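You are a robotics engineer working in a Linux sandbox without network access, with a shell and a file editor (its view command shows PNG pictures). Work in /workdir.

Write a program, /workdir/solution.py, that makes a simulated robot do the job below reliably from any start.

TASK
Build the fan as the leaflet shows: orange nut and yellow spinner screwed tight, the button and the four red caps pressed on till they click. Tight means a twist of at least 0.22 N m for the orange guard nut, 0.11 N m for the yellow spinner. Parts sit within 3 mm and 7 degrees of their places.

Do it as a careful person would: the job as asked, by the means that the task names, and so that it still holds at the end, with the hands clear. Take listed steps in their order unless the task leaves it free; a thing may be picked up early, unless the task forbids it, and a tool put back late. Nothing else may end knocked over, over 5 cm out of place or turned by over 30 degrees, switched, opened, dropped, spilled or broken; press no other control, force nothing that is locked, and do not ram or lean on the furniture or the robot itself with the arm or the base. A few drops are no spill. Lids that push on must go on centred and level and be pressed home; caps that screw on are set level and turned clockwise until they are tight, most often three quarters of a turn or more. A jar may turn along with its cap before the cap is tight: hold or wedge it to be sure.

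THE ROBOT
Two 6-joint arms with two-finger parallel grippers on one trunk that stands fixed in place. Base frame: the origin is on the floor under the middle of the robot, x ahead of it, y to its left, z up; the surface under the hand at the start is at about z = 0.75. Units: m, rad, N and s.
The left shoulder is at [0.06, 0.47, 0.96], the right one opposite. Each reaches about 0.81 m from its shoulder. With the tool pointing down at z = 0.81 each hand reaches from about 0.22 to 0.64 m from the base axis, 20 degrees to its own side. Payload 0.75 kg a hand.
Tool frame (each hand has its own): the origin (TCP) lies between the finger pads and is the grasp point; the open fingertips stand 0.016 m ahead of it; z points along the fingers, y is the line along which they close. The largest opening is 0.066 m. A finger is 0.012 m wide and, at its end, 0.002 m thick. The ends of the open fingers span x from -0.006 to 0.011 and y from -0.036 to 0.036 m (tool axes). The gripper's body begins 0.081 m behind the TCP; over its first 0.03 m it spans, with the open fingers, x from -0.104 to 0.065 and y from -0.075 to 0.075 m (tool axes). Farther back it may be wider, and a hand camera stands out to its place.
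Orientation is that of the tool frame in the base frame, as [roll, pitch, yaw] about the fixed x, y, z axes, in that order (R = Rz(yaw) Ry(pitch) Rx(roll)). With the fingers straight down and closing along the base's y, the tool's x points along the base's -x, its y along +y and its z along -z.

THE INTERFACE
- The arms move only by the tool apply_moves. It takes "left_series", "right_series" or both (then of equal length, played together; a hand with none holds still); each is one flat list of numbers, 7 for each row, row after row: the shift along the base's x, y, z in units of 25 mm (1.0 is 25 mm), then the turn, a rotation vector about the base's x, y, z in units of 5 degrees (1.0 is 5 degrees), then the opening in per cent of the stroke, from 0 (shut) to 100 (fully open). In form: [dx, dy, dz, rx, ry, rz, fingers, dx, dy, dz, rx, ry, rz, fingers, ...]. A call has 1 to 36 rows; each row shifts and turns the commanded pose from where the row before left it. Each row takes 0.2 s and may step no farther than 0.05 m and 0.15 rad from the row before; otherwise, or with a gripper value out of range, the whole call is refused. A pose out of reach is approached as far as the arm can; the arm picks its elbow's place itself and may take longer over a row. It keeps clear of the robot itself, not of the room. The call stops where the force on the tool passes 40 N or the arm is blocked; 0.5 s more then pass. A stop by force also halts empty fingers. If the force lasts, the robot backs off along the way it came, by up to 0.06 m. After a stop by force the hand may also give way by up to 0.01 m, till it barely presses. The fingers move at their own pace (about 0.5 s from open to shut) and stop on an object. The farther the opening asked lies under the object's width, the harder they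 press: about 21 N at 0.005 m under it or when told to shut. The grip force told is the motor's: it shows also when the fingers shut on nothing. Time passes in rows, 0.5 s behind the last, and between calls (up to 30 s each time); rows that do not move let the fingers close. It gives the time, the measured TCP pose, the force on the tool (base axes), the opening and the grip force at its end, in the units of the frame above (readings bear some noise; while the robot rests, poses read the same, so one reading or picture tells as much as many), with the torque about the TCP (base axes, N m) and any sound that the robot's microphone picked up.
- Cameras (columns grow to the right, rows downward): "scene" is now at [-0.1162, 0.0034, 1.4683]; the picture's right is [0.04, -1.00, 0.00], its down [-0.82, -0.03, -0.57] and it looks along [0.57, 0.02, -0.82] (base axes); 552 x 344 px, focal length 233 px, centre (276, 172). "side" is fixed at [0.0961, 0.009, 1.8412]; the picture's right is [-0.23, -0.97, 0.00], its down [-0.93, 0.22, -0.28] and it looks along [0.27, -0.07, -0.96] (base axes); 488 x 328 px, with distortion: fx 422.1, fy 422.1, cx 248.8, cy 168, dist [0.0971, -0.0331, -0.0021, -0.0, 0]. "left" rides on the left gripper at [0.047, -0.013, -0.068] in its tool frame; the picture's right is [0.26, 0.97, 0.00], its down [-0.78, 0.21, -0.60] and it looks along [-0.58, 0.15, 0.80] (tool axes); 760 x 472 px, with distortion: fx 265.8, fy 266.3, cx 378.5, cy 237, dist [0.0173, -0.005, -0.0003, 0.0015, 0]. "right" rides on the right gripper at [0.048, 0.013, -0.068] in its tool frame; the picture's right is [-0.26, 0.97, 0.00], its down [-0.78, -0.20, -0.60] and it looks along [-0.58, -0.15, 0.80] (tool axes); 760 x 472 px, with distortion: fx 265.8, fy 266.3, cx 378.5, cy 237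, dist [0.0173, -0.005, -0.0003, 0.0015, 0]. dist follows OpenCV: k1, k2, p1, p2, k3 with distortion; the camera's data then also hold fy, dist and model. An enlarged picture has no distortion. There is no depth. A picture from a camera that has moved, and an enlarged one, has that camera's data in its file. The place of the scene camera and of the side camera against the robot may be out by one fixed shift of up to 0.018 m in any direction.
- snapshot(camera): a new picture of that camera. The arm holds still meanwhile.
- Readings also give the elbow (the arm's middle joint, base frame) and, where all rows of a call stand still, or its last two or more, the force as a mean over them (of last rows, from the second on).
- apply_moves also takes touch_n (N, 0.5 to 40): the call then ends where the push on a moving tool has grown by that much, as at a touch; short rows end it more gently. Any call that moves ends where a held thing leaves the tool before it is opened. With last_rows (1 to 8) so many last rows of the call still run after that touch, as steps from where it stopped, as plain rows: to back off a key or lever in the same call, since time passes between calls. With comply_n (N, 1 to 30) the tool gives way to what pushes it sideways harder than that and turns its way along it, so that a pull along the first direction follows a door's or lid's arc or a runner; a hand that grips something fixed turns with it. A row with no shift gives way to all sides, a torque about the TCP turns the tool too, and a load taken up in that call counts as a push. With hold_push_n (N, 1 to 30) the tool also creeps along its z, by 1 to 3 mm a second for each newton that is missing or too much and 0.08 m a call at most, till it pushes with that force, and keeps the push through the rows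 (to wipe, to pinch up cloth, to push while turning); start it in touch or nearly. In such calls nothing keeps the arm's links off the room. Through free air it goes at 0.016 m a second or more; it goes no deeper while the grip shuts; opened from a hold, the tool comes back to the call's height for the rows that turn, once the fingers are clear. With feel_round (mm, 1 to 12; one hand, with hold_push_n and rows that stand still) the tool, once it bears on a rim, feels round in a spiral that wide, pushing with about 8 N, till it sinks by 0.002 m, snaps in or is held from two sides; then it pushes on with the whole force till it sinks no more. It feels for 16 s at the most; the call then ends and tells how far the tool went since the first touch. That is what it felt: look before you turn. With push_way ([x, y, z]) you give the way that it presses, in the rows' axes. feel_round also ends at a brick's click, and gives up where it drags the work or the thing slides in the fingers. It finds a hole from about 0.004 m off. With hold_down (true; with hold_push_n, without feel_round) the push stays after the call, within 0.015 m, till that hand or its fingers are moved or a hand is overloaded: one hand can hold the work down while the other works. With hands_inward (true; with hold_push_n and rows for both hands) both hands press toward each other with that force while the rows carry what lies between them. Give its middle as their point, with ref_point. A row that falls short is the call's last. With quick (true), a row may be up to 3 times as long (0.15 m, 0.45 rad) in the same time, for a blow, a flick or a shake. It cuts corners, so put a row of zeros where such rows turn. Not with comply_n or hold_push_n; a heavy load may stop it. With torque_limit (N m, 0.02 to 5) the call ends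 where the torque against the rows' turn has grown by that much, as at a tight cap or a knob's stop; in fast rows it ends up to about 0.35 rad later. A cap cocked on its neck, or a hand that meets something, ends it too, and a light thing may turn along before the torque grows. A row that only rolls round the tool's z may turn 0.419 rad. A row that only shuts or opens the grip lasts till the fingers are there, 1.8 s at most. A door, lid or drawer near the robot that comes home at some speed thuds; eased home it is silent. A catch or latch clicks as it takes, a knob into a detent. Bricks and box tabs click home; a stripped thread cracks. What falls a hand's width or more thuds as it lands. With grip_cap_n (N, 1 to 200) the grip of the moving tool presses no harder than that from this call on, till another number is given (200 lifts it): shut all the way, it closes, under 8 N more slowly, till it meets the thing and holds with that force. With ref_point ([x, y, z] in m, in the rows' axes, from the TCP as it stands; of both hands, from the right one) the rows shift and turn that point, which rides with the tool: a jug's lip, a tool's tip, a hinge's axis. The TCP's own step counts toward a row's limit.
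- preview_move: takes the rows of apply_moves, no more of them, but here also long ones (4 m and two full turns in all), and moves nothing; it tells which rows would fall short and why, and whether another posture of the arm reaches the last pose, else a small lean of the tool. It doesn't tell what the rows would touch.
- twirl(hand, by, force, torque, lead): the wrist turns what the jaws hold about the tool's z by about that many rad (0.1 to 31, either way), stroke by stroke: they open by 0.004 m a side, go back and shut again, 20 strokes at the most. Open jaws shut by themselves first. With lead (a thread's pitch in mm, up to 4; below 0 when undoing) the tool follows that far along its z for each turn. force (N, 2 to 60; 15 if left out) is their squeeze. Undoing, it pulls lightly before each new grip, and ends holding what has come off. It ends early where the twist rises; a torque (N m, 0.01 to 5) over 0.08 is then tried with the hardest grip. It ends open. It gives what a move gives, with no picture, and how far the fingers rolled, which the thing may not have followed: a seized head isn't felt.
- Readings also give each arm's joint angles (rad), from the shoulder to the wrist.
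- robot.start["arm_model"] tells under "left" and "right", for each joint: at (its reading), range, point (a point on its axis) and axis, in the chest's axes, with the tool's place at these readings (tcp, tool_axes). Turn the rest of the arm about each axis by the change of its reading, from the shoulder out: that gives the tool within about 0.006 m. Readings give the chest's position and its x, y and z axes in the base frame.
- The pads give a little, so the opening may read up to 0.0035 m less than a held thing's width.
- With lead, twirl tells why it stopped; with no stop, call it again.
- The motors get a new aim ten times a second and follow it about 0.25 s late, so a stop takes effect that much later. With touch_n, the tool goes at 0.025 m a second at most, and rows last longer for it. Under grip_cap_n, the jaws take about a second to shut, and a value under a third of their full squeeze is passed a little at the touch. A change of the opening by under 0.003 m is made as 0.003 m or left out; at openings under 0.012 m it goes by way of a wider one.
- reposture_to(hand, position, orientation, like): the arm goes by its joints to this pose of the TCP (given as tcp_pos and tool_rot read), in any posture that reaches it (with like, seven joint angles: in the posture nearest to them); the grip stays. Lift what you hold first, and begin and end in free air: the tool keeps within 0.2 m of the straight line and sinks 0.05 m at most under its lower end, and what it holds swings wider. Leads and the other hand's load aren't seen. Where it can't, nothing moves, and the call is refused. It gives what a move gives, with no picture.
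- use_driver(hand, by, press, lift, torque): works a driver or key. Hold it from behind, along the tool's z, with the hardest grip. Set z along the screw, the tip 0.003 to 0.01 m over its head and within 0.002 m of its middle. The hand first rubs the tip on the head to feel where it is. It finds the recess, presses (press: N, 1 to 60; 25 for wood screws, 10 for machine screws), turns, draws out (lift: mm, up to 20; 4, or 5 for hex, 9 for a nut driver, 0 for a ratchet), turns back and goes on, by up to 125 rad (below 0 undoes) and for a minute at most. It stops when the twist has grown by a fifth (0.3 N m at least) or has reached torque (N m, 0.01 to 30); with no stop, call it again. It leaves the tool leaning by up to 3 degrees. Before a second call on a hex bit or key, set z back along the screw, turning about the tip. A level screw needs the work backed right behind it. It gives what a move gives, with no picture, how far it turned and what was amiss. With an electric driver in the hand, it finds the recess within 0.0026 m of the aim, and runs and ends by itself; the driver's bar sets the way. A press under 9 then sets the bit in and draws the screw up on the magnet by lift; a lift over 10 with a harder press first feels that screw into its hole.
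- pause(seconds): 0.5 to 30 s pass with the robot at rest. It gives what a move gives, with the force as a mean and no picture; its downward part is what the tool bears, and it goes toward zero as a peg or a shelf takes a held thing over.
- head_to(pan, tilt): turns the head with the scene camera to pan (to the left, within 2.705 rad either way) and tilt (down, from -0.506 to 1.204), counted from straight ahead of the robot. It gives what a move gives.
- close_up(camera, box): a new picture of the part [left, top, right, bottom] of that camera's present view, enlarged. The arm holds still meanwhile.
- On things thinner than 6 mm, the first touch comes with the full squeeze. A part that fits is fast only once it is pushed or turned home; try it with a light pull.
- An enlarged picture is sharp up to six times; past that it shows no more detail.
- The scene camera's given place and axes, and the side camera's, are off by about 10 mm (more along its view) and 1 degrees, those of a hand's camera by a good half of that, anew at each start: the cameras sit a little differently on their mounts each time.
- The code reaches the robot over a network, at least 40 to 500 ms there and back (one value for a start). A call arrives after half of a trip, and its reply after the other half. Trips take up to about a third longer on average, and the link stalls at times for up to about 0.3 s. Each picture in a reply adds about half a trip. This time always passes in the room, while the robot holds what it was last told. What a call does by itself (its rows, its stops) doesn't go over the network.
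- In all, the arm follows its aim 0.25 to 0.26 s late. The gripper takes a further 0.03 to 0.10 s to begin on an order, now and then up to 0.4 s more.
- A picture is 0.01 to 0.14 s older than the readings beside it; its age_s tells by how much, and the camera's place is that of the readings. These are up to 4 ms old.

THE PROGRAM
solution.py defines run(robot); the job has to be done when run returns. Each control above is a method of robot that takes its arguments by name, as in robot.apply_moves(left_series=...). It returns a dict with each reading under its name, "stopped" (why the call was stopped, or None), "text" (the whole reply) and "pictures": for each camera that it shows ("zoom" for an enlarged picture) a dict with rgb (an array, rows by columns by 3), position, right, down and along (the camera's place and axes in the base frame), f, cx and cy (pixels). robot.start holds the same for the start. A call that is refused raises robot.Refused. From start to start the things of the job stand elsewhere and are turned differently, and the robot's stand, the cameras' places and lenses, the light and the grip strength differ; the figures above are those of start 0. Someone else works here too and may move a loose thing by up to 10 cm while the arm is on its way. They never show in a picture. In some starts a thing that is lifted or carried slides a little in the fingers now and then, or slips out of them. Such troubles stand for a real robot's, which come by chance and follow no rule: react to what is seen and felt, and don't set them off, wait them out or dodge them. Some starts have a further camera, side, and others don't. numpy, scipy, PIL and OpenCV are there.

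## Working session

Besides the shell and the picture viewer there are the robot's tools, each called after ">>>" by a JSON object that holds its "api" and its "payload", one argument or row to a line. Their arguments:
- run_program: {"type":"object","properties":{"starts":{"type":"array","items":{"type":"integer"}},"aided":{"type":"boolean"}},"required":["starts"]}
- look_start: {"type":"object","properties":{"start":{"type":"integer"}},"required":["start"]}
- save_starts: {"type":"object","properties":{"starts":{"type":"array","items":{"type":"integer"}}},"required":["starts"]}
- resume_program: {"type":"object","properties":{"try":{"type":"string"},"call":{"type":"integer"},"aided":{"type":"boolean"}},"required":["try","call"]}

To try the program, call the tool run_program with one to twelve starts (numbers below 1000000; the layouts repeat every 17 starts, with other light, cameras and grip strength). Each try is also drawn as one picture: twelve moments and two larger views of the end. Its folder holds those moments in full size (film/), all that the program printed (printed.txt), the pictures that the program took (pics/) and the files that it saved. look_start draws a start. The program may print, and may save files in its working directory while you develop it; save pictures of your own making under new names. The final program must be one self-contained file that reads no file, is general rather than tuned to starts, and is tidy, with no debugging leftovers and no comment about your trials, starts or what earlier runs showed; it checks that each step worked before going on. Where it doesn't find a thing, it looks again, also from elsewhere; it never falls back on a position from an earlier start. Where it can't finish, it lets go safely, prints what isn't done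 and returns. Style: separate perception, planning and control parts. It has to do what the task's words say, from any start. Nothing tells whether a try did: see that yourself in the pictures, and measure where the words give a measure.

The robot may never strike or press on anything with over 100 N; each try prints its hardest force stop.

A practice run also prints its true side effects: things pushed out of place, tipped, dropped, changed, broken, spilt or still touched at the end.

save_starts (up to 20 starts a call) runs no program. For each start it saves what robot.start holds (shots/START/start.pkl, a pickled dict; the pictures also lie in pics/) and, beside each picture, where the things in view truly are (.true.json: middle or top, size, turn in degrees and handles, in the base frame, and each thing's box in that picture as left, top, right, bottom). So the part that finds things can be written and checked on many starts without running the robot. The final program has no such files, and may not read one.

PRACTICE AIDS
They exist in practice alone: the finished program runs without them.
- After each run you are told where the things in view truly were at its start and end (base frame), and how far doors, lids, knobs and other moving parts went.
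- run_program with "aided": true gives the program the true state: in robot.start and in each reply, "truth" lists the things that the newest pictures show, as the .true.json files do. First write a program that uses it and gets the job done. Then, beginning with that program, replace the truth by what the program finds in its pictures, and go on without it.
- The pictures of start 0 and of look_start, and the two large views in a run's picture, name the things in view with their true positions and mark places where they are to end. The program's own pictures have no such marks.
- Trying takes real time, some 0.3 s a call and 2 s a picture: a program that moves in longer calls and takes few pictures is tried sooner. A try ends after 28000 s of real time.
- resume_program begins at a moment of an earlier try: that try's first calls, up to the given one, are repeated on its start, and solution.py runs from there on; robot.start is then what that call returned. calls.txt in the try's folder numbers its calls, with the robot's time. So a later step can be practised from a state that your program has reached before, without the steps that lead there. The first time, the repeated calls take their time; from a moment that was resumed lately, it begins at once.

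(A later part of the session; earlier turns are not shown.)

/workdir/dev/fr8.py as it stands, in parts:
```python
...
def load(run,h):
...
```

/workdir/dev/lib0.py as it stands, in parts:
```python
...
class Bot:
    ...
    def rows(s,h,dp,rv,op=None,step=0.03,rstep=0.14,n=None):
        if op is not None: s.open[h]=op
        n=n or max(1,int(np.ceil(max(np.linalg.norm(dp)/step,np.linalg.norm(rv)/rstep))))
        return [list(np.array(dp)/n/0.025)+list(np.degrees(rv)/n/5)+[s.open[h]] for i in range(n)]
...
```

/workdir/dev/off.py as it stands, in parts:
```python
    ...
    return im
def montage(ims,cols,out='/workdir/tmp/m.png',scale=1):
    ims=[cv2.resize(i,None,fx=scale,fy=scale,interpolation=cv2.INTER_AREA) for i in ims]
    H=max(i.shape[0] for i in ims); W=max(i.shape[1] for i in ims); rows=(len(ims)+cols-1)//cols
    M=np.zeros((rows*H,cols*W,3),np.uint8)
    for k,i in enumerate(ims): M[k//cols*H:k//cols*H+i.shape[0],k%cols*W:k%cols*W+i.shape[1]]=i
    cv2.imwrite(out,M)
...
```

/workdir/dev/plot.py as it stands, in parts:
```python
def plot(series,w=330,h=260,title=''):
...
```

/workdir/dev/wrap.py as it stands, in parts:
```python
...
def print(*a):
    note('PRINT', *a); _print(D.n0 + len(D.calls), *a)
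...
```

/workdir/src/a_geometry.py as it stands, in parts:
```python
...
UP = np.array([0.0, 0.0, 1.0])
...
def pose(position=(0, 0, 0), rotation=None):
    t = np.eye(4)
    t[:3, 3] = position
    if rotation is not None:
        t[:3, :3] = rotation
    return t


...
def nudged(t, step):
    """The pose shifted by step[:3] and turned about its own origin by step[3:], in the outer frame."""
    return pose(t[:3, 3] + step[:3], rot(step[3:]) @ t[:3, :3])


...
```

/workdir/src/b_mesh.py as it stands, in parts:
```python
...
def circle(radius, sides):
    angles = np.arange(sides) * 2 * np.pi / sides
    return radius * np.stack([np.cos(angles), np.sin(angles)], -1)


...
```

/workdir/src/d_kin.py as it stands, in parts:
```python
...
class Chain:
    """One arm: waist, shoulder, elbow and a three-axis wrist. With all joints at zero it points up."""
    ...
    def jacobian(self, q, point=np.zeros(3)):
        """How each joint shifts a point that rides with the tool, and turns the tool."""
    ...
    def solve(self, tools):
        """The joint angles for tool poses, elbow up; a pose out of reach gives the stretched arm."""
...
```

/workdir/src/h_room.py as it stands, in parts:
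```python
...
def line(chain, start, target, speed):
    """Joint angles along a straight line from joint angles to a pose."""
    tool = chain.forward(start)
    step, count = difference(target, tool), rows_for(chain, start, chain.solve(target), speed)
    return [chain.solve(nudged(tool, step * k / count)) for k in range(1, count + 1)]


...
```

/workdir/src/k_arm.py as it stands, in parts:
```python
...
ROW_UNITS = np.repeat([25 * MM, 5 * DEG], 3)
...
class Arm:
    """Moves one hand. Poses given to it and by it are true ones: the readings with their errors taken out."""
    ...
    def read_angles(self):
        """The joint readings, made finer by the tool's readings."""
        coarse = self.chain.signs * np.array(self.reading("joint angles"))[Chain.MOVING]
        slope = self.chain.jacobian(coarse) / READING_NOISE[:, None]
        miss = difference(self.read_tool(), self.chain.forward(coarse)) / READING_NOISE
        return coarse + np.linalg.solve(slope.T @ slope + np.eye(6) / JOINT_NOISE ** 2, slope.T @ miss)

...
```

```bash
cd /workdir; cat > dev/aims.py <<'E'
exec(open('/workdir/dev/off.py').read())
def aims(run):
    L=pickle.load(open(glob.glob(f'/workdir/runs/{run}')[0]+'/log.pkl','rb')); st=L['states'][0]['start']; ch={h:Chain(st,h) for h in ('left','right')}
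    aim={}; out={h:[] for h in ch}; n0=L['states'][0]['call'] if not L['shots'] or L['shots'][0]['camera']!='scene' or L['shots'][0]['state']['world'] else 0
    if n0: aim={h:L['states'][0]['arms'][h]['aim'] for h in ch}
    class Lk: pass
    for i,(n,k,r) in enumerate(L['calls']):
        if n=='reposture_to': h=k['hand']; aim[h]=pose(k['position'],Rotation.from_euler('xyz',k['orientation']).as_matrix()); rows=[]
        elif n=='apply_moves':
            h='left' if 'left_series' in k else 'right'; rows=[]
            if aim.get(h) is None: continue
            for row in np.reshape(k[h+'_series'],(-1,7)): aim[h]=nudged(aim[h],row[:6]*ROW_UNITS); rows.append(ch[h].solve(aim[h]))
            if r['stopped']: aim[h]=None; continue
        else: continue
        a=Arm.__new__(Arm); a.link=Lk; Lk.readings=r; a.side=h; a.chain=ch[h]
        out[h].append(dict(call=n0+i+1,aim=ch[h].solve(aim[h]),q=a.read_angles(),rows=np.array(rows),F=np.array(r[h+'_ft_force']),T=np.array(r[h+'_torque']),t=r['time_s']))
    return ch,out
if __name__=='__main__':
    ch,o=aims(sys.argv[1]); h=sys.argv[2]; np.set_printoptions(precision=1,formatter={'float':lambda x:'%6.1f'%x})
    for a,b in zip(o[h],o[h][1:]):
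        if int(sys.argv[3])<=b['call']<=int(sys.argv[4]): print(b['call'],len(b['rows']),'daim',np.clip((b['aim']-a['aim'])*1e3,-999,999),'dq',np.clip((b['q']-a['q'])*1e3,-999,999),'lead',(b['aim']-b['q'])*1e3,b['F'])
E
python dev/aims.py 049_start0 right 66 135
```

```text
67 2 daim [   7.1  -33.6   65.9  -11.7  -70.1    9.1] dq [   3.9   -7.9   51.0   -2.8  -68.6    2.0] lead [   7.5  -40.9    8.1   -6.7   -8.2   10.6] [  11.5    8.0   -4.1]
68 2 daim [   3.5   43.5   33.5   -1.7  -55.3    6.9] dq [   5.2   11.3   41.9   -5.7  -62.5    8.2] lead [   5.7   -8.7   -0.2   -2.7   -1.0    9.3] [   1.9    0.0    2.4]
69 1 daim [  -1.2    7.9   -0.1    2.6   -4.0   -2.3] dq [  -0.1    4.9    5.1   -0.0   -8.5    0.1] lead [   4.6   -5.7   -5.4   -0.0    3.6    7.0] [   1.4    0.7    3.7]
70 1 daim [  -0.0    6.1    3.2   -0.2   -9.3    0.4] dq [   0.1    6.6    1.1    0.0   -7.6    0.1] lead [   4.5   -6.2   -3.3   -0.2    1.8    7.4] [   2.4    0.5    3.7]
71 1 daim [  -0.0    5.2    4.9   -0.2  -10.1    0.4] dq [   0.8    4.5    5.8    0.2  -11.1    1.9] lead [   3.7   -5.5   -4.1   -0.5    2.8    5.9] [   2.7    0.9    3.5]
72 1 daim [  -1.5    7.6   -0.4    2.4   -3.6   -2.6] dq [   0.4   13.5    1.1   -0.4    2.3    0.1] lead [   1.8  -11.5   -5.6    2.3   -3.1    3.3] [  -3.7   -3.8    2.4]
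73 2 daim [   0.0    0.0    0.0    0.0    0.0    0.0] dq [   2.0    0.2    0.3    0.1   -1.7    0.1] lead [  -0.1  -11.6   -6.0    2.2   -1.5    3.2] [  -3.7   -2.8    3.0]
74 2 daim [   0.0  -43.1   -8.0   -0.3   37.1    0.7] dq [   0.3  -15.8   -1.5   -0.1   34.9    1.7] lead [  -0.5  -39.0  -12.5    2.1    0.7    2.2] [   1.5   -0.3   -5.0]
75 2 daim [   0.0  -50.8  -14.1   -0.4   65.0    1.4] dq [   0.4  -52.3  -11.6    0.1   62.3    0.1] lead [  -0.9  -37.5  -15.1    1.5    3.4    3.5] [   0.3   -0.4   -4.2]
78 36 daim [ 223.6  114.0 -350.8 -118.4   28.9 -999.0] dq [ 220.5   90.1 -353.3 -119.7   36.0 -999.0] lead [   2.3  -13.6  -12.7    2.8   -3.7  -12.6] [ -10.5  -11.3   -0.1]
79 8 daim [  24.5   57.7   27.7  -10.2  -97.2 -225.9] dq [  24.2   60.1    8.1   -5.0  -98.3 -242.1] lead [   2.5  -16.0    6.9   -2.4   -2.5    3.6] [   1.8    1.1    2.3]
82 2 daim [ -14.3   12.3   -2.0   13.6   -0.3    2.1] dq [  -5.9   15.7    0.6    4.8    0.7    3.2] lead [  -5.9  -19.4    4.2    6.4   -3.5    2.5] [  -4.3   -3.9    1.9]
83 1 daim [   1.4    6.2   -2.9   -0.3   -3.0    1.9] dq [  -1.6    7.5   -0.1    5.0   -0.3   -0.2] lead [  -3.0  -20.7    1.5    1.1   -6.2    4.7] [  -6.0   -7.0    1.7]
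86 1 daim [   4.0    6.3    2.6   -7.4  -13.1    8.1] dq [  -0.6    3.2    2.0   -7.0  -16.1   11.2] lead [   1.6  -17.6    2.0    0.7   -3.1    1.6] [   2.9    2.0    2.5]
87 1 daim [   3.3    3.1    5.4   -0.4   -8.5    0.4] dq [   1.2    0.5    1.2    0.2   -4.9   -0.1] lead [   3.7  -15.0    6.2    0.1   -6.7    2.1] [   1.3    1.1    3.1]
88 1 daim [   2.5    1.0    8.0   -0.5   -9.1    0.6] dq [   3.3    6.1   -0.1   -0.2   -1.7    1.2] lead [   2.9  -20.0   14.3   -0.2  -14.1    1.5] [   0.5   -0.2    2.1]
89 1 daim [   4.0  -34.2   -9.5   -5.4   23.4   -7.8] dq [   3.7   -9.2   -0.2   -4.8   12.4   -1.1] lead [   3.2  -45.1    5.0   -0.7   -3.1   -5.1] [  10.6   13.0   -3.2]
90 1 daim [  -0.6    6.5    1.3   -0.4   -7.8    0.8] dq [   1.4   -2.3    4.0   -2.1   -8.8   -1.9] lead [   1.1  -36.3    2.3    0.9   -2.1   -2.4] [  10.6   12.1   -1.2]
91 1 daim [  -1.0    3.9    6.4   -0.8   -9.8    3.5] dq [   0.1   -0.8    5.2   -1.8   -8.4   -0.0] lead [  -0.0  -31.6    3.5    2.0   -3.4    1.1] [   7.7   10.0   -1.0]
92 1 daim [  -0.8    2.7    7.7   -0.9   -9.8    4.7] dq [   0.1    0.1    8.3   -0.9  -10.8    0.1] lead [  -0.8  -28.9    2.9    2.0   -2.5    5.6] [   8.1    8.7   -0.3]
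93 1 daim [  -0.7    1.3    4.8   -0.7   -5.4    4.7] dq [  -0.0   -0.7    4.4    1.0   -4.4   -0.1] lead [  -1.5  -26.9    3.3    0.2   -3.5   10.4] [   6.2    7.8   -0.2]
94 1 daim [  -7.9  -21.0  -23.9    9.7   38.7    0.5] dq [  -4.1   -0.5  -17.3    5.6   43.0    2.9] lead [  -5.4  -47.4   -3.2    4.3   -7.8    8.1] [   0.0   -0.2   -5.6]
95 1 daim [   0.8    7.1    0.9   -1.5  -15.5    1.3] dq [  -1.0   -1.2   -0.7    3.3  -19.1    2.3] lead [  -3.6  -39.2   -1.6   -0.5   -4.2    7.1] [   4.6    5.7   -2.4]
96 1 daim [   0.2    1.9   10.2   -0.4  -12.4   -1.1] dq [   0.0    0.2    0.8   -1.8  -10.8    4.9] lead [  -3.4  -37.5    7.8    0.9   -5.8    1.1] [   7.8    9.7   -1.3]
97 1 daim [  10.4  -13.5  -14.2   -7.0   25.2  -11.0] dq [   3.1  -13.3    3.1   -5.1   11.2   -1.1] lead [   3.9  -37.7   -9.5   -1.0    8.1   -8.8] [   8.1    9.7   -4.4]
98 1 daim [  -0.4    6.4    0.8    0.8   -0.2   -3.4] dq [   1.2   -0.3   -0.6   -0.4    4.0   -2.0] lead [   2.3  -31.0   -8.1    0.3    3.8  -10.2] [   5.1    6.2   -1.1]
99 1 daim [  -2.1    3.9    5.7    3.5   -7.2   -3.1] dq [   0.2   -0.2    0.0    4.0   -3.0  -12.0] lead [   0.0  -26.9   -2.4   -0.1   -0.5   -1.3] [   4.7    5.8   -0.4]
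100 1 daim [  -0.2    4.6    5.0   -4.5   -4.6    6.1] dq [   0.0   -0.1    0.2   -0.0    0.4    0.0] lead [  -0.2  -22.2    2.4   -4.6   -5.5    4.8] [   0.2    1.8    1.3]
101 1 daim [  -8.1   12.2  -17.6   -1.4   17.6    5.6] dq [  -3.0    2.2   -1.4   -6.7    7.0    4.9] lead [  -5.2  -12.3  -13.8    0.6    5.1    5.5] [  -6.7   -8.3    0.5]
102 1 daim [   1.7    4.4    5.3   -0.7   -9.3    3.5] dq [  -0.9    2.4    1.3   -0.1   -7.0    3.1] lead [  -2.7  -10.3   -9.8    0.0    2.9    5.9] [  -1.6   -2.0    2.3]
103 1 daim [   0.8    5.4    2.7    3.5   -4.9    0.7] dq [   0.3    3.3    2.1    1.3   -9.0    2.1] lead [  -2.2   -8.2   -9.2    2.2    6.9    4.5] [  -0.2    0.9    2.4]
104 1 daim [   0.1    3.7    6.0    3.9   -6.2    0.0] dq [  -0.5    5.8   -0.2    1.9   -2.2    4.9] lead [  -1.7  -10.4   -2.9    4.2    2.9   -0.4] [   1.3    1.5    2.4]
105 1 daim [   0.0    5.2    3.7   -0.6   -8.8    1.6] dq [  -0.1    5.8    0.5    1.7   -6.0    0.1] lead [  -1.6  -11.0    0.3    2.0    0.0    1.1] [   0.8    1.6    2.9]
106 1 daim [   0.0    5.4    3.4   -0.6   -8.7    1.6] dq [   0.2    6.3    1.2    0.0   -7.4   -0.1] lead [  -1.8  -11.9    2.5    1.4   -1.3    2.8] [   0.6    1.1    3.9]
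107 1 daim [   0.0    5.5    3.2   -0.6   -8.6    1.6] dq [  -0.3    4.3    5.0   -0.2   -8.7   -0.1] lead [  -1.5  -10.7    0.8    1.0   -1.1    4.5] [   2.6    2.2    4.2]
108 1 daim [   0.0    5.7    2.9   -0.6   -8.5    1.6] dq [  -0.2   -0.4    1.8   -0.1   -5.9    0.0] lead [  -1.3   -4.6    1.8    0.6   -3.7    6.0] [   3.7    3.9    8.9]
109 2 daim [   0.2  -27.6   -3.0   -1.7    1.2   -6.2] dq [   0.5    0.7   -1.8   -1.5    3.7    0.1] lead [  -1.7  -32.9    0.6    0.3   -6.2   -0.3] [   3.2    3.1   -1.5]
110 3 daim [   0.0  -35.3  -20.3    5.5   42.2  -10.3] dq [   0.3  -23.7  -11.7    5.2   38.2  -10.1] lead [  -2.0  -44.5   -7.9    0.6   -2.2   -0.5] [   0.7    0.1   -6.0]
111 1 daim [   0.2    1.4    9.0   -0.6  -10.2    2.0] dq [   0.4   -0.6   -0.3   -0.1   -3.1    0.1] lead [  -2.3  -42.5    1.4   -0.0   -9.3    1.5] [   4.3    5.6   -4.4]
112 1 daim [   1.2    3.4    6.4   -4.2   -5.4    3.2] dq [  -0.8   -0.7    5.6   -1.4  -14.0   -0.2] lead [  -0.2  -38.3    2.1   -2.8   -0.7    4.8] [  10.3   11.6   -2.6]
113 1 daim [   1.0    4.5    1.2   -1.0    4.6    0.5] dq [  -0.1   -0.6    3.9   -7.0    1.3    0.0] lead [   0.8  -33.2   -0.6    3.3    2.6    5.3] [   7.3    7.8   -2.7]
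116 1 daim [  -0.3    4.8    3.5    5.5   -2.9    2.9] dq [  -0.2   -0.8    0.9    5.0    4.4    3.3] lead [   0.6  -27.6    2.0    3.8   -4.6    4.9] [  -0.8   -1.5    0.0]
117 1 daim [  -0.4    5.7    2.2    3.1   -5.0    1.0] dq [   0.6   -0.4    3.8   -0.0   -9.1    5.7] lead [  -0.4  -21.5    0.4    6.9   -0.5    0.2] [   6.3    5.3    1.8]
118 1 daim [   0.1    8.7   -3.7    0.8    3.6   -0.7] dq [  -0.1    0.6    3.4    3.2   -4.9   -0.1] lead [  -0.2  -13.3   -6.7    4.5    8.0   -0.3] [   3.1    3.5    1.9]
119 1 daim [   1.0    6.9  -23.5   -2.6   34.5   -5.1] dq [   0.1    4.4   -7.8    0.0   29.6    0.1] lead [   0.7  -10.8  -22.4    1.9   13.0   -5.6] [  -5.4   -7.9   -0.6]
120 1 daim [  -0.2   13.6  -12.5    0.1   -1.5   -2.4] dq [   0.4    9.4  -10.3    0.2    0.6    0.0] lead [   0.2   -6.5  -24.6    1.8   10.9   -8.0] [ -11.7  -11.5    0.6]
121 1 daim [  -0.4    9.4   -5.2   -0.1   -4.6   -2.0] dq [  -0.6   12.5  -10.0   -0.2    0.7   -2.0] lead [   0.3   -9.7  -19.8    1.9    5.5   -8.0] [ -10.5  -12.1    1.4]
122 1 daim [   0.0    4.1   -3.9    0.1   -0.5   -1.6] dq [   0.2    5.9   -9.9    0.2    3.7   -1.8] lead [   0.1  -11.4  -13.9    1.8    1.3   -7.8] [ -10.4  -13.2    1.7]
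123 1 daim [  -0.1    4.7    4.7   -0.5   -9.3    1.6] dq [  -0.2    6.2   -1.0   -0.2   -5.5   -0.0] lead [   0.3  -13.0   -8.1    1.4   -2.5   -6.2] [  -7.2   -8.1    2.0]
124 1 daim [   0.0    3.6    6.9   -0.6  -10.3    1.9] dq [   0.2    3.9    0.1   -0.1   -8.9    0.0] lead [   0.1  -13.3   -1.3    0.9   -3.9   -4.4] [  -4.4   -5.3    4.3]
125 1 daim [   0.0    5.5    3.2   -0.5   -8.5    1.5] dq [  -0.1   -0.1    0.6   -1.0   -8.5   -0.1] lead [   0.2   -7.8    1.3    1.3   -4.0   -2.8] [  -1.5   -1.0    6.9]
126 1 daim [   0.0    5.6    2.9   -0.5   -8.4    1.5] dq [  -0.1    0.6   -0.2   -0.2   -7.4    0.0] lead [   0.3   -2.7    4.4    1.0   -5.0   -1.3] [   1.2    0.9    9.1]
127 2 daim [  -2.3  -21.6   -6.1    2.4   10.0    6.0] dq [   0.6    0.8   -2.0    1.4    9.1    0.1] lead [  -2.6  -25.1    0.3    2.0   -4.1    4.6] [  -6.7   -6.7    1.2]
128 2 daim [   0.0  -34.7  -21.0    5.3   42.4  -10.0] dq [  -0.1  -14.7  -13.7    5.8   40.3   -2.2] lead [  -2.5  -45.1   -7.0    1.5   -2.0   -3.3] [   0.8    0.1   -4.9]
131 1 daim [  -0.4   -1.5   17.1   -4.9  -18.6    3.7] dq [  -0.0   -1.3    0.0    0.1   -8.4    0.0] lead [  -2.8  -45.2   10.1   -3.4  -12.2    0.4] [   9.8   11.1   -3.2]
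132 1 daim [  -1.8   -3.5   20.5   -1.0  -16.7    2.8] dq [   0.3   -2.8   22.8   -2.0  -21.8    0.0] lead [  -4.9  -45.9    7.8   -2.4   -7.1    3.2] [  12.2   13.5   -3.3]
133 1 daim [  -1.7   -0.4    9.6   -0.7   -8.7    3.2] dq [  -0.5   -2.0    8.9   -0.2   -6.7   -0.1] lead [  -6.1  -44.3    8.5   -2.9   -9.2    6.5] [  12.6   13.5   -4.0]
134 1 daim [  -1.4    0.9    3.5   -0.5   -4.0    2.9] dq [  -0.6   -3.6   13.6   -2.1  -15.6    2.0] lead [  -7.0  -39.8   -1.7   -1.3    2.3    7.3] [  12.0   13.4   -2.7]
135 1 daim [  -1.8  -18.0  -15.5    3.1   31.2    3.5] dq [  -5.4  -13.6   -6.7    2.2   33.0    5.2] lead [  -3.3  -44.2  -10.4   -0.3    0.6    5.7] [   0.5    1.1   -4.8]
```

```bash
cd /workdir; cat dev/plot.py | head -30; cat > dev/aims2.py <<'E'
exec(open('/workdir/dev/aims.py').read().split("if __name__")[0])
ch,o=aims(sys.argv[1]); h=sys.argv[2]; a0,a1=int(sys.argv[3]),int(sys.argv[4])
R=[b for b in o[h] if a0<=b['call']<=a1]
tau=np.array([ch[h].jacobian(b['q']).T@np.r_[b['F'],b['T']] for b in R]); lead=np.array([b['aim']-b['q'] for b in R])*1e3
q=np.array([b['q'] for b in R])
for j in range(6):
    A=np.c_[tau[:,j],np.ones(len(R))]; c=np.linalg.lstsq(A,lead[:,j],rcond=None)[0]; print(j,'mrad/Nm %.1f sag %.1f res %.2f'%(*c,(lead[:,j]-A@c).std()),'tau range',np.percentile(tau[:,j],[2,98]).round(2))
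np.set_printoptions(formatter={'float':lambda x:'%6.2f'%x})
dq=np.diff(q,axis=0)*1e3; da=np.diff([b['aim'] for b in R],axis=0)*1e3
im=np.full((900,1500,3),255,np.uint8)
for j in range(6):
    ox,oy=j%3*500+250,j//3*450+225; m=np.median(lead[:,j])
    cv2.line(im,(ox-240,oy),(ox+240,oy),(0,0,0)); cv2.line(im,(ox,oy-215),(ox,oy+215),(0,0,0)); cv2.putText(im,'j%d mid %.0f'%(j,m),(ox-240,oy-200),0,.6,(0,0,0))
    for t in range(-40,41,10): cv2.line(im,(ox+t*6,oy-3),(ox+t*6,oy+3),(0,0,0)); cv2.line(im,(ox-3,oy+t*6),(ox+3,oy+t*6),(0,0,0))
    for i in range(len(dq)):
        x=lead[i,j]+da[i,j]-m; y=dq[i,j]
        if abs(x)<41 and abs(y)<36: cv2.circle(im,(int(ox+x*6),int(oy-y*6)),2,(255,0,0) if len(R[i+1]['rows'])==1 else (0,0,255),-1)
cv2.imwrite('tmp/m.png',im)
E
python dev/aims2.py 049_start0 right 78 246
```

```text
def plot(series,w=330,h=260,title=''):
    im=np.full((h,w,3),255,np.uint8); X=np.concatenate([s[0] for s in series]); Y=np.concatenate([s[1] for s in series])
    x0,x1,y0,y1=X.min(),X.max()+1e-9,Y.min(),Y.max()+1e-9
    P=lambda x,y:(int(10+(x-x0)/(x1-x0)*(w-20)),int(h-20-(y-y0)/(y1-y0)*(h-40)))
    cv2.line(im,P(x0,0),P(x1,0),(200,200,200)); cv2.line(im,P(0,y0),P(0,y1),(200,200,200))
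    for k,s in enumerate(series):
        c=[(200,0,0),(0,0,220),(0,150,0),(0,150,200),(150,0,150),(0,0,0)][k%6]
        for x,y in zip(s[0],s[1]): cv2.circle(im,P(x,y),2,c,-1)
        if len(s)>2: cv2.polylines(im,[np.array([P(x,y) for x,y in zip(s[0],s[1])])],False,c)
    cv2.putText(im,f'{title} y {y0:.3g}..{y1:.3g}',(5,12),0,.42,(0,0,0)); cv2.putText(im,f'x {x0:.3g}..{x1:.3g}',(5,h-5),0,.42,(0,0,0)); cv2.rectangle(im,(0,0),(w-1,h-1),(0,0,0)); return im
0 mrad/Nm -1.6 sag -1.0 res 3.00 tau range [-0.83  1.01]
1 mrad/Nm -3.3 sag -26.6 res 11.10 tau range [-3.2   2.98]
2 mrad/Nm -2.4 sag -3.3 res 6.40 tau range [-4.08  4.03]
3 mrad/Nm -0.7 sag 0.3 res 2.27 tau range [-0.29  0.33]
4 mrad/Nm 0.6 sag -2.9 res 5.57 tau range [-3.23  3.11]
5 mrad/Nm -43.7 sag 0.1 res 3.46 tau range [-0.15  0.16]
```

View /workdir/tmp/m.png

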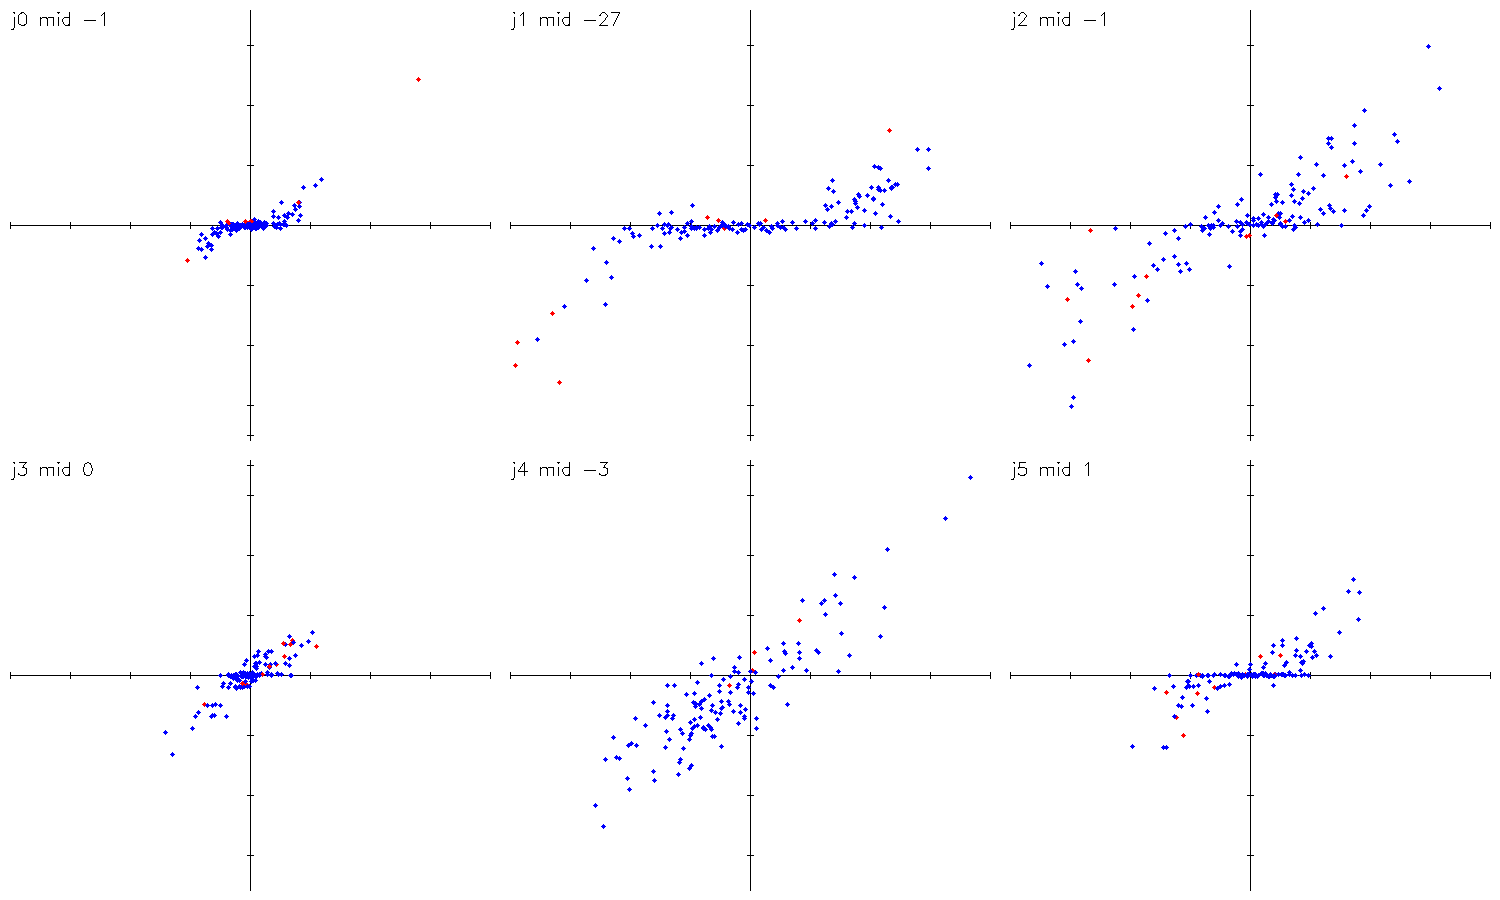

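```bash
cd /workdir; cat > dev/aims3.py <<'E'
exec(open('/workdir/dev/aims.py').read().split("if __name__")[0]); exec(open('/workdir/dev/plot.py').read())
ch,o=aims(sys.argv[1]); h=sys.argv[2]; a0,a1=int(sys.argv[3]),int(sys.argv[4]); c_=ch[h]
R=[b for b in o[h] if a0<=b['call']<=a1]
tau=np.array([c_.jacobian(b['q'],-UP*c_.hand).T@np.r_[b['F'],b['T']] for b in R]); lead=np.array([b['aim']-b['q'] for b in R])*1e3
ims=[]; res=[]
for j in range(6):
    A=np.c_[tau[:,j],np.ones(len(R))]; c=np.linalg.lstsq(A,lead[:,j],rcond=None)[0]; res.append(lead[:,j]-A@c); print(j,'mrad/Nm %.1f sag %.1f res %.2f'%(*c,res[-1].std()),'tau range',np.percentile(tau[:,j],[2,98]).round(2))
    ims.append(plot([(tau[:,j],lead[:,j])],480,400,f'j{j}'))
res=np.array(res).T; print(np.corrcoef(res.T).round(2)); montage(ims,3)
cart=np.array([c_.jacobian(b['q'])@r for b,r in zip(R,res)]); print(cart.std(0))
E
python dev/aims3.py 049_start0 right 82 246
```

```text
0 mrad/Nm -2.4 sag -1.2 res 2.98 tau range [-0.68  0.66]
1 mrad/Nm -6.6 sag -23.8 res 4.39 tau range [-3.08  3.24]
2 mrad/Nm -5.8 sag -2.3 res 6.92 tau range [-1.51  1.46]
3 mrad/Nm -13.7 sag 0.4 res 2.13 tau range [-0.1   0.11]
4 mrad/Nm -19.5 sag -1.9 res 5.34 tau range [-0.12  0.17]
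5 mrad/Nm -43.1 sag 0.2 res 3.44 tau range [-0.15  0.16]
[[ 1.    0.02 -0.05 -0.2   0.07 -0.02]
 [ 0.02  1.   -0.6   0.    0.7   0.09]
 [-0.05 -0.6   1.   -0.16 -0.88  0.05]
 [-0.2   0.   -0.16  1.    0.09 -0.43]
 [ 0.07  0.7  -0.88  0.09  1.    0.  ]
 [-0.02  0.09  0.05 -0.43  0.    1.  ]]
[1.36  1.456 2.093 4.275 3.5   4.549]
```

View /workdir/tmp/m.png

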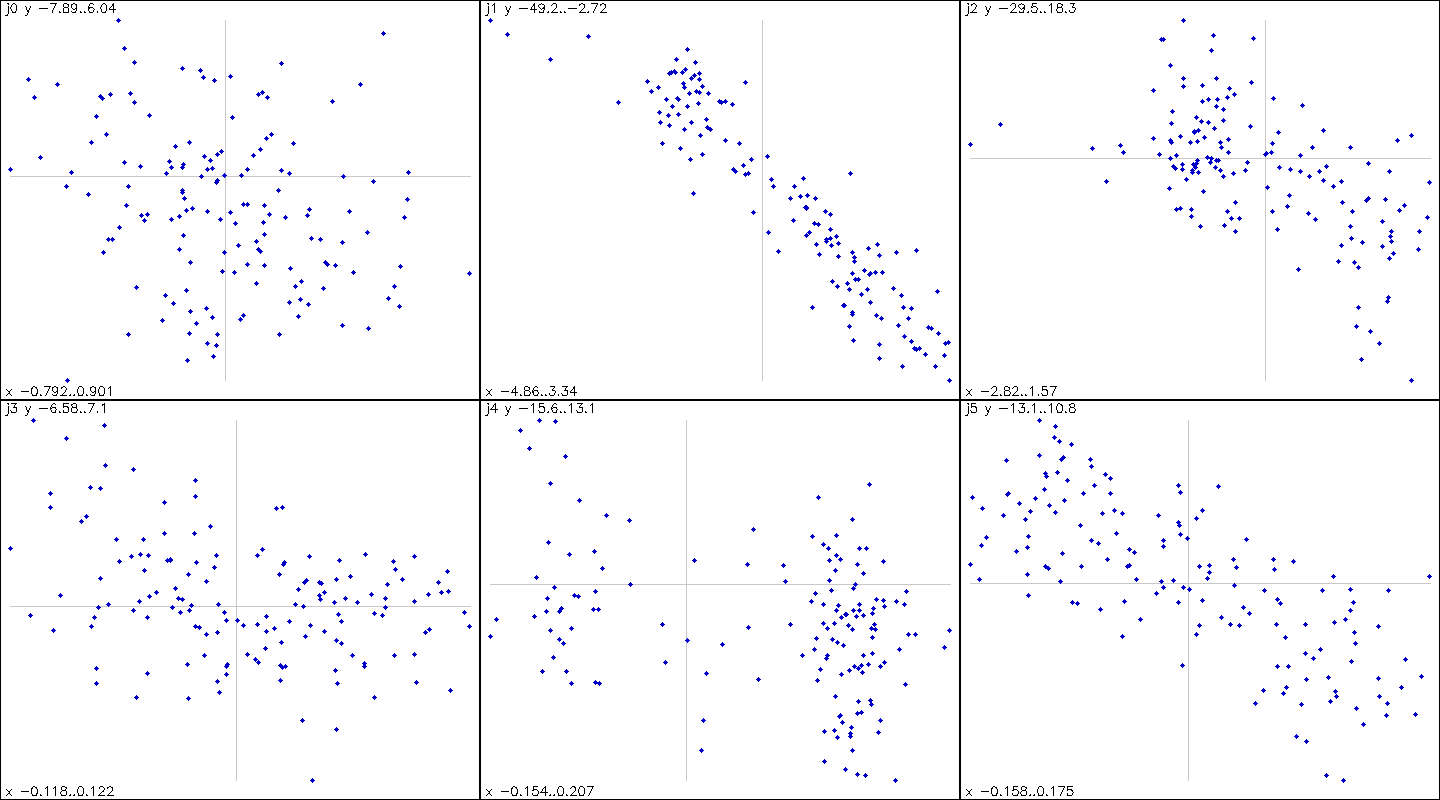

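```bash
cd /workdir; ls; wc -l src/*; ls runs | tail -8; cat dev/build.py; cat dev/wrap.py
```

```text
dev
pics
runs
shots
solution.py
src
start0
tmp
   128 src/a_geometry.py
    73 src/b_mesh.py
   126 src/c_shapes.py
    83 src/d_kin.py
   100 src/d_world.py
   229 src/e_vision.py
   116 src/f_search.py
   197 src/f_track.py
   129 src/g_calibration.py
   124 src/h_room.py
   259 src/i_holds.py
   163 src/j_station.py
   172 src/k_arm.py
   156 src/l_crew.py
   291 src/m_skills.py
   131 src/n_job.py
  2477 total
048_start2
048_start4
048_start6
048_start7
048_start8
049_start0
049_start2
049_start7
"""build.py [final] | [stop=EXPR] [resume=RUN:ACT] [extra=FILE]"""
import sys,glob,pickle,base64,zlib,re
o=dict(a.split('=',1) for a in sys.argv[1:] if '=' in a)
s='\n\n\n'.join(open(f).read().strip('\n') for f in sorted(glob.glob('/workdir/src/[a-z]_*.py')))+'\n'
if 'final' not in sys.argv:
    r=None
    if 'resume' in o:
        run,k=o['resume'].split(':'); d=pickle.load(open(glob.glob(f'/workdir/runs/{run}*')[0]+'/log.pkl','rb'))['states'][int(k)]; r=base64.b64encode(zlib.compress(pickle.dumps(d))).decode(); print('resume at call',d['call'])
    s+=open('/workdir/dev/wrap.py').read().replace('@RESUME@',repr(r)).replace('@STOP@',repr(o.get('stop')))
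    if 'extra' in o: s+=open(o['extra']).read()
compile(s,'solution.py','exec'); open('/workdir/solution.py','w').write(s); print(len(s.split('\n')),'lines')


# ---------------------------------------------------------------- development wrapper
import pickle, sys, time, base64, zlib, traceback, re
np.set_printoptions(precision=1, suppress=True, linewidth=200)
KINDS = {k.name: k for k in (FOOT, REAR, FRONT, PROPELLER, NUT, SPINNER, BUTTON, CAP)}
TRUE_NAMES = {'foot': 'fan foot with motor', 'rear guard': 'rear guard', 'front guard': 'front guard', 'propeller': 'blue propeller',
              'nut': 'orange guard nut', 'spinner': 'yellow spinner', 'button': 'black push button', 'cap': 'red guard cap'}
RESUME = @RESUME@
STOP = @STOP@
class D:
    calls = []; shots = []; states = []; lines = []; pics = 0; job = None; truth = []; n0 = 0; depth = 0; t0 = time.time(); told = set()
_print = print
def note(*a):
    D.lines.append('%4d %s' % (D.n0 + len(D.calls), '  ' * D.depth + ' '.join(str(x) for x in a)))
def print(*a):
    note('PRINT', *a); _print(D.n0 + len(D.calls), *a)
def dump_world(w):
    if w is None: return None
    return dict(board=w.board, foot=w.foot.place, loose=[(p.kind.name, p.place) for p in w.loose], fitted=[(STEPS.index(s), p.place) for s, p in w.fitted.items()])
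def load_world(d):
    return World(d['board'], Part(FOOT, d['foot']), [Part(KINDS[n], p) for n, p in d['loose']], {STEPS[i]: Part(STEPS[i].kind, p) for i, p in d['fitted']})
def dump_lens(l): return l and dict(told=l.told, errors=l.errors.copy(), gains=l.gains)
def dump_job(j):
    return dict(call=D.n0 + len(D.calls), world=dump_world(j.world), scene=dump_lens(j.scene), station=j.station, surveyed=j.surveyed,
                unfastened=j.unfastened and STEPS.index(j.unfastened), start=D.start,
                load=j.load and dict(side=j.load.arm.side, kind=j.load.kind.name, held=j.load.held, origin=j.load.origin),
                arms={s: dict(lens=dump_lens(a.lens), aim=a.aim, aim_known=a.aim_known, lead=a.lead, sag=a.sag, fingers=a.fingers) for s, a in j.arms.items()},
                readings={k: v for k, v in j.link.readings.items() if k not in ('pictures', 'truth', 'text')})
def load_job(robot, d):
    j = Job.__new__(Job); j.link = Link(robot); j.link.readings = d['readings']; j.arms = {}
    for s, v in d['arms'].items():
        a = j.arms[s] = Arm.__new__(Arm); a.link, a.side, a.chain = j.link, s, Chain(d['start'], s)
        a.lens = Lens(v['lens']['told'], a.chain); a.lens.errors, a.lens.gains = v['lens']['errors'], v['lens']['gains']
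        for k in ('aim', 'aim_known', 'lead', 'sag', 'fingers'): setattr(a, k, v[k])
    j.chains = {s: a.chain for s, a in j.arms.items()}
    j.scene = Lens(d['scene']['told']); j.scene.errors, j.scene.gains = d['scene']['errors'], d['scene']['gains']
    j.world = d['world'] and load_world(d['world']); j.station, j.surveyed = d['station'], d['surveyed']; j.unfastened = None if d['unfastened'] is None else STEPS[d['unfastened']]
    if d['load']:
        l = d['load']; j.load = Load(j.arms[l['side']], Part(KINDS[l['kind']], j.arms[l['side']].tool @ l['held']), l['held'], l['origin'])
    return j
def patch(owner, name):
    def deco(f):
        old = owner[name] if isinstance(owner, dict) else getattr(owner, name)
        new = lambda *a, **k: f(old, *a, **k)
        if isinstance(owner, dict): owner[name] = new
        else: setattr(owner, name, new)
    return deco
G = globals()
@patch(Link, 'call')
def _(old, s, name, **k):
    try: r = old(s, name, **k)
    except Setback as e:
        note('REFUSED', name, e); raise
    D.calls.append((name, k, {a: b for a, b in r.items() if a not in ('pictures',)}))
    D.pics += len(r.get('pictures') or {})
    if r.get('truth') is not None and name in ('snapshot',): D.truth = r['truth']
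    if r.get('stopped') or r.get('heard'): note('REPLY', r.get('stopped'), r.get('heard'))
    return r
def versus(kind, place):
    best = None
    for t in D.truth:
        if t['name'] == TRUE_NAMES.get(kind.name):
            c = middle_of(kind, place) if kind is not FOOT else apply(place, [.0293, 0, .078])
            e = (c - t['centre']) * 1e3
            if best is None or length(e) < length(best[0]): best = e, t
    return '' if best is None else 'err %s tilt %s' % (best[0], best[1].get('tilt'))
def show(kind, p): return '%s %s tilt %.1f yaw %.1f %s' % (kind.name, p[:3, 3] * 1e3, tilt_of(p) / DEG, heading(p[:3, 0]) / DEG, versus(kind, p))
D.quiet = False
@patch(G, 'measure')
def _(old, shot, kind, guess, *a, **k):
    f = old(shot, kind, guess, *a, **k)
    if not D.quiet: note('. %.2f/%d' % (f.share, f.count), show(kind, f.place), 'moved', difference(f.place, guess) * [1e3, 1e3, 1e3, 57.3, 57.3, 57.3])
    return f
@patch(G, 'settle_small')
def _(old, shot, kind, *a):
    q, D.quiet = D.quiet, True; f = old(shot, kind, *a); D.quiet = q
    note('.s %.2f/%d' % (f.share, f.count), show(kind, f.place)); return f
@patch(G, 'hole_contrast')
def _(old, *a):
    r = old(*a); note('.hole %.2f' % r); return r
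@patch(G, 'sight_fingers')
def _(old, *a):
    r = old(*a); note('.fingers', r and '%.2f/%d' % (r.fit.share, r.fit.count)); return r
@patch(Crew, 'shoot')
def _(old, s, camera, lens, subjects=(), opening=None):
    first = D.pics; shot = old(s, camera, lens, subjects, opening)
    note('shot', len(D.shots), camera, len(shot.views))
    D.shots.append(dict(camera=camera, first=first, count=len(shot.views), opening=opening, state=dump_job(s), stack=[f.name for f in traceback.extract_stack() if f.name not in ('_', '<lambda>')][-5:]))
    return shot
def brief(x):
    if isinstance(x, Transfer):
        return 'no plan' if not x.part else '%s %s tilt %.0f cost %.1f %s' % (x.side, show(x.part.kind, x.part.place), angle_between(x.hold[:3, 2], -UP) / DEG * np.sign(-x.hold[2, 0] + 1e-9), x.cost,
            'step %d' % STEPS.index(x.step) if x.step else 'to %s' % (x.spot[:3, 3] * 1e3))
    if isinstance(x, Step): return x.kind.name
    if isinstance(x, Arm): return x.side
    if isinstance(x, Part): return x.kind.name
    if isinstance(x, (float, np.floating)): return '%.4f' % x
    if isinstance(x, np.ndarray): return str(x[:3, 3] * 1e3) if x.shape == (4, 4) else str(x * 1e3) if x.size < 7 else ''
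    if isinstance(x, (tuple,)): return ' '.join(map(brief, x))
    return '' if isinstance(x, (Shot, list, World, dict)) else str(x)
def trace(owner, name, after=None):
    @patch(owner, name)
    def _(old, s, *a, **k):
        note(name, *map(brief, a)); D.depth += 1; t = time.process_time()
        try: r = old(s, *a, **k)
        finally: D.depth -= 1
        if r is not None or after: note(' ->', brief(r), after(s, *a) if after else '', '(%.0fs)' % (time.process_time() - t) if time.process_time() - t > 3 else '')
        return r
for n in 'grasp take set_down drag bring_home insert height_on_seat centre_over screw_on push_on let_go sight_seat recover put_back next_transfer try_viewpoint'.split(): trace(Job, n)
trace(Job, 'watch_load', lambda s, *a: 'held %s %s o %.1f' % (s.load.held[:3, 3] * 1e3, s.load.held[:3, 2] / DEG, s.load.arm.opening * 1e3))
trace(Job, 'survey', lambda s: '\n      '.join([''] + [show(p.kind, p.place) for p in s.world.parts] + ['board %s %.1f' % (s.world.board[:3, 3] * 1e3, heading(s.world.board[:3, 0]) / DEG)]))
trace(Job, 'calibrate_arm', lambda s, a, *_: '%s %s scene %s' % (a.lens.errors[:3] * 1e3, a.lens.errors[3:] / DEG, s.scene.errors[:6] * [1e3, 1e3, 1e3, 57, 57, 57]))
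for n in ('run_down', 'tighten'): trace(Job, n, lambda s, a, *_: 'twist %.2f q6 %.2f' % (a.twist, a.angles[5]))
trace(Job, 'press', lambda s, a, *_: 'F %s' % np.array(a.reading('ft_force')))
trace(G, 'plan_station')
@patch(Arm, 'creep')
def _(old, s, target, point=np.zeros(3), *a, **k):
    r = old(s, target, point, *a, **k); note('creep left %.1f miss %s turn %s F %s' % (r * 1e3, s.miss(target, point) * 1e3, difference(target, s.tool)[3:] / DEG, np.array(s.reading('ft_force')))); return r
@patch(Arm, 'shut')
def _(old, s, *a):
    before = s.tool; old(s, *a); note('shut %.1f moved %s' % (s.opening * 1e3, (s.tool - before)[:3, 3] * 1e3))
class Halt(BaseException): pass
@patch(Job, 'act')
def _(old, s):
    D.states.append(dump_job(s)); note('=== act', len(D.states) - 1, 'cpu %.0f wall %.0f' % (time.process_time(), time.time() - D.t0)); save()
    if STOP and eval(STOP): raise Halt
    return old(s)
@patch(Job, '__init__')
def _(old, s, robot):
    if RESUME:
        d = pickle.loads(zlib.decompress(base64.b64decode(RESUME))); D.start, D.n0 = d['start'], d['call']; s.__dict__ = load_job(robot, d).__dict__; s.begin = lambda: None
    else:
        D.start = {k: robot.start[k] for k in ('arm_model', 'chest position', 'chest axes')}; old(s, robot)
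    D.job = s
def save():
    open('trace.txt', 'w').write('\n'.join(D.lines) + '\n')
    pickle.dump(dict(calls=D.calls, shots=D.shots, states=D.states), open('log.pkl', 'wb'))
_run = run
def run(robot):
    try: _run(robot)
    except Halt: _print('halted')
    except Exception: note(traceback.format_exc()); _print(traceback.format_exc()[-700:])
    finally:
        note('end cpu %.0f wall %.0f' % (time.process_time(), time.time() - D.t0)); save(); _print('calls', len(D.calls), 'cpu %.0f wall %.0f' % (time.process_time(), time.time() - D.t0))
```

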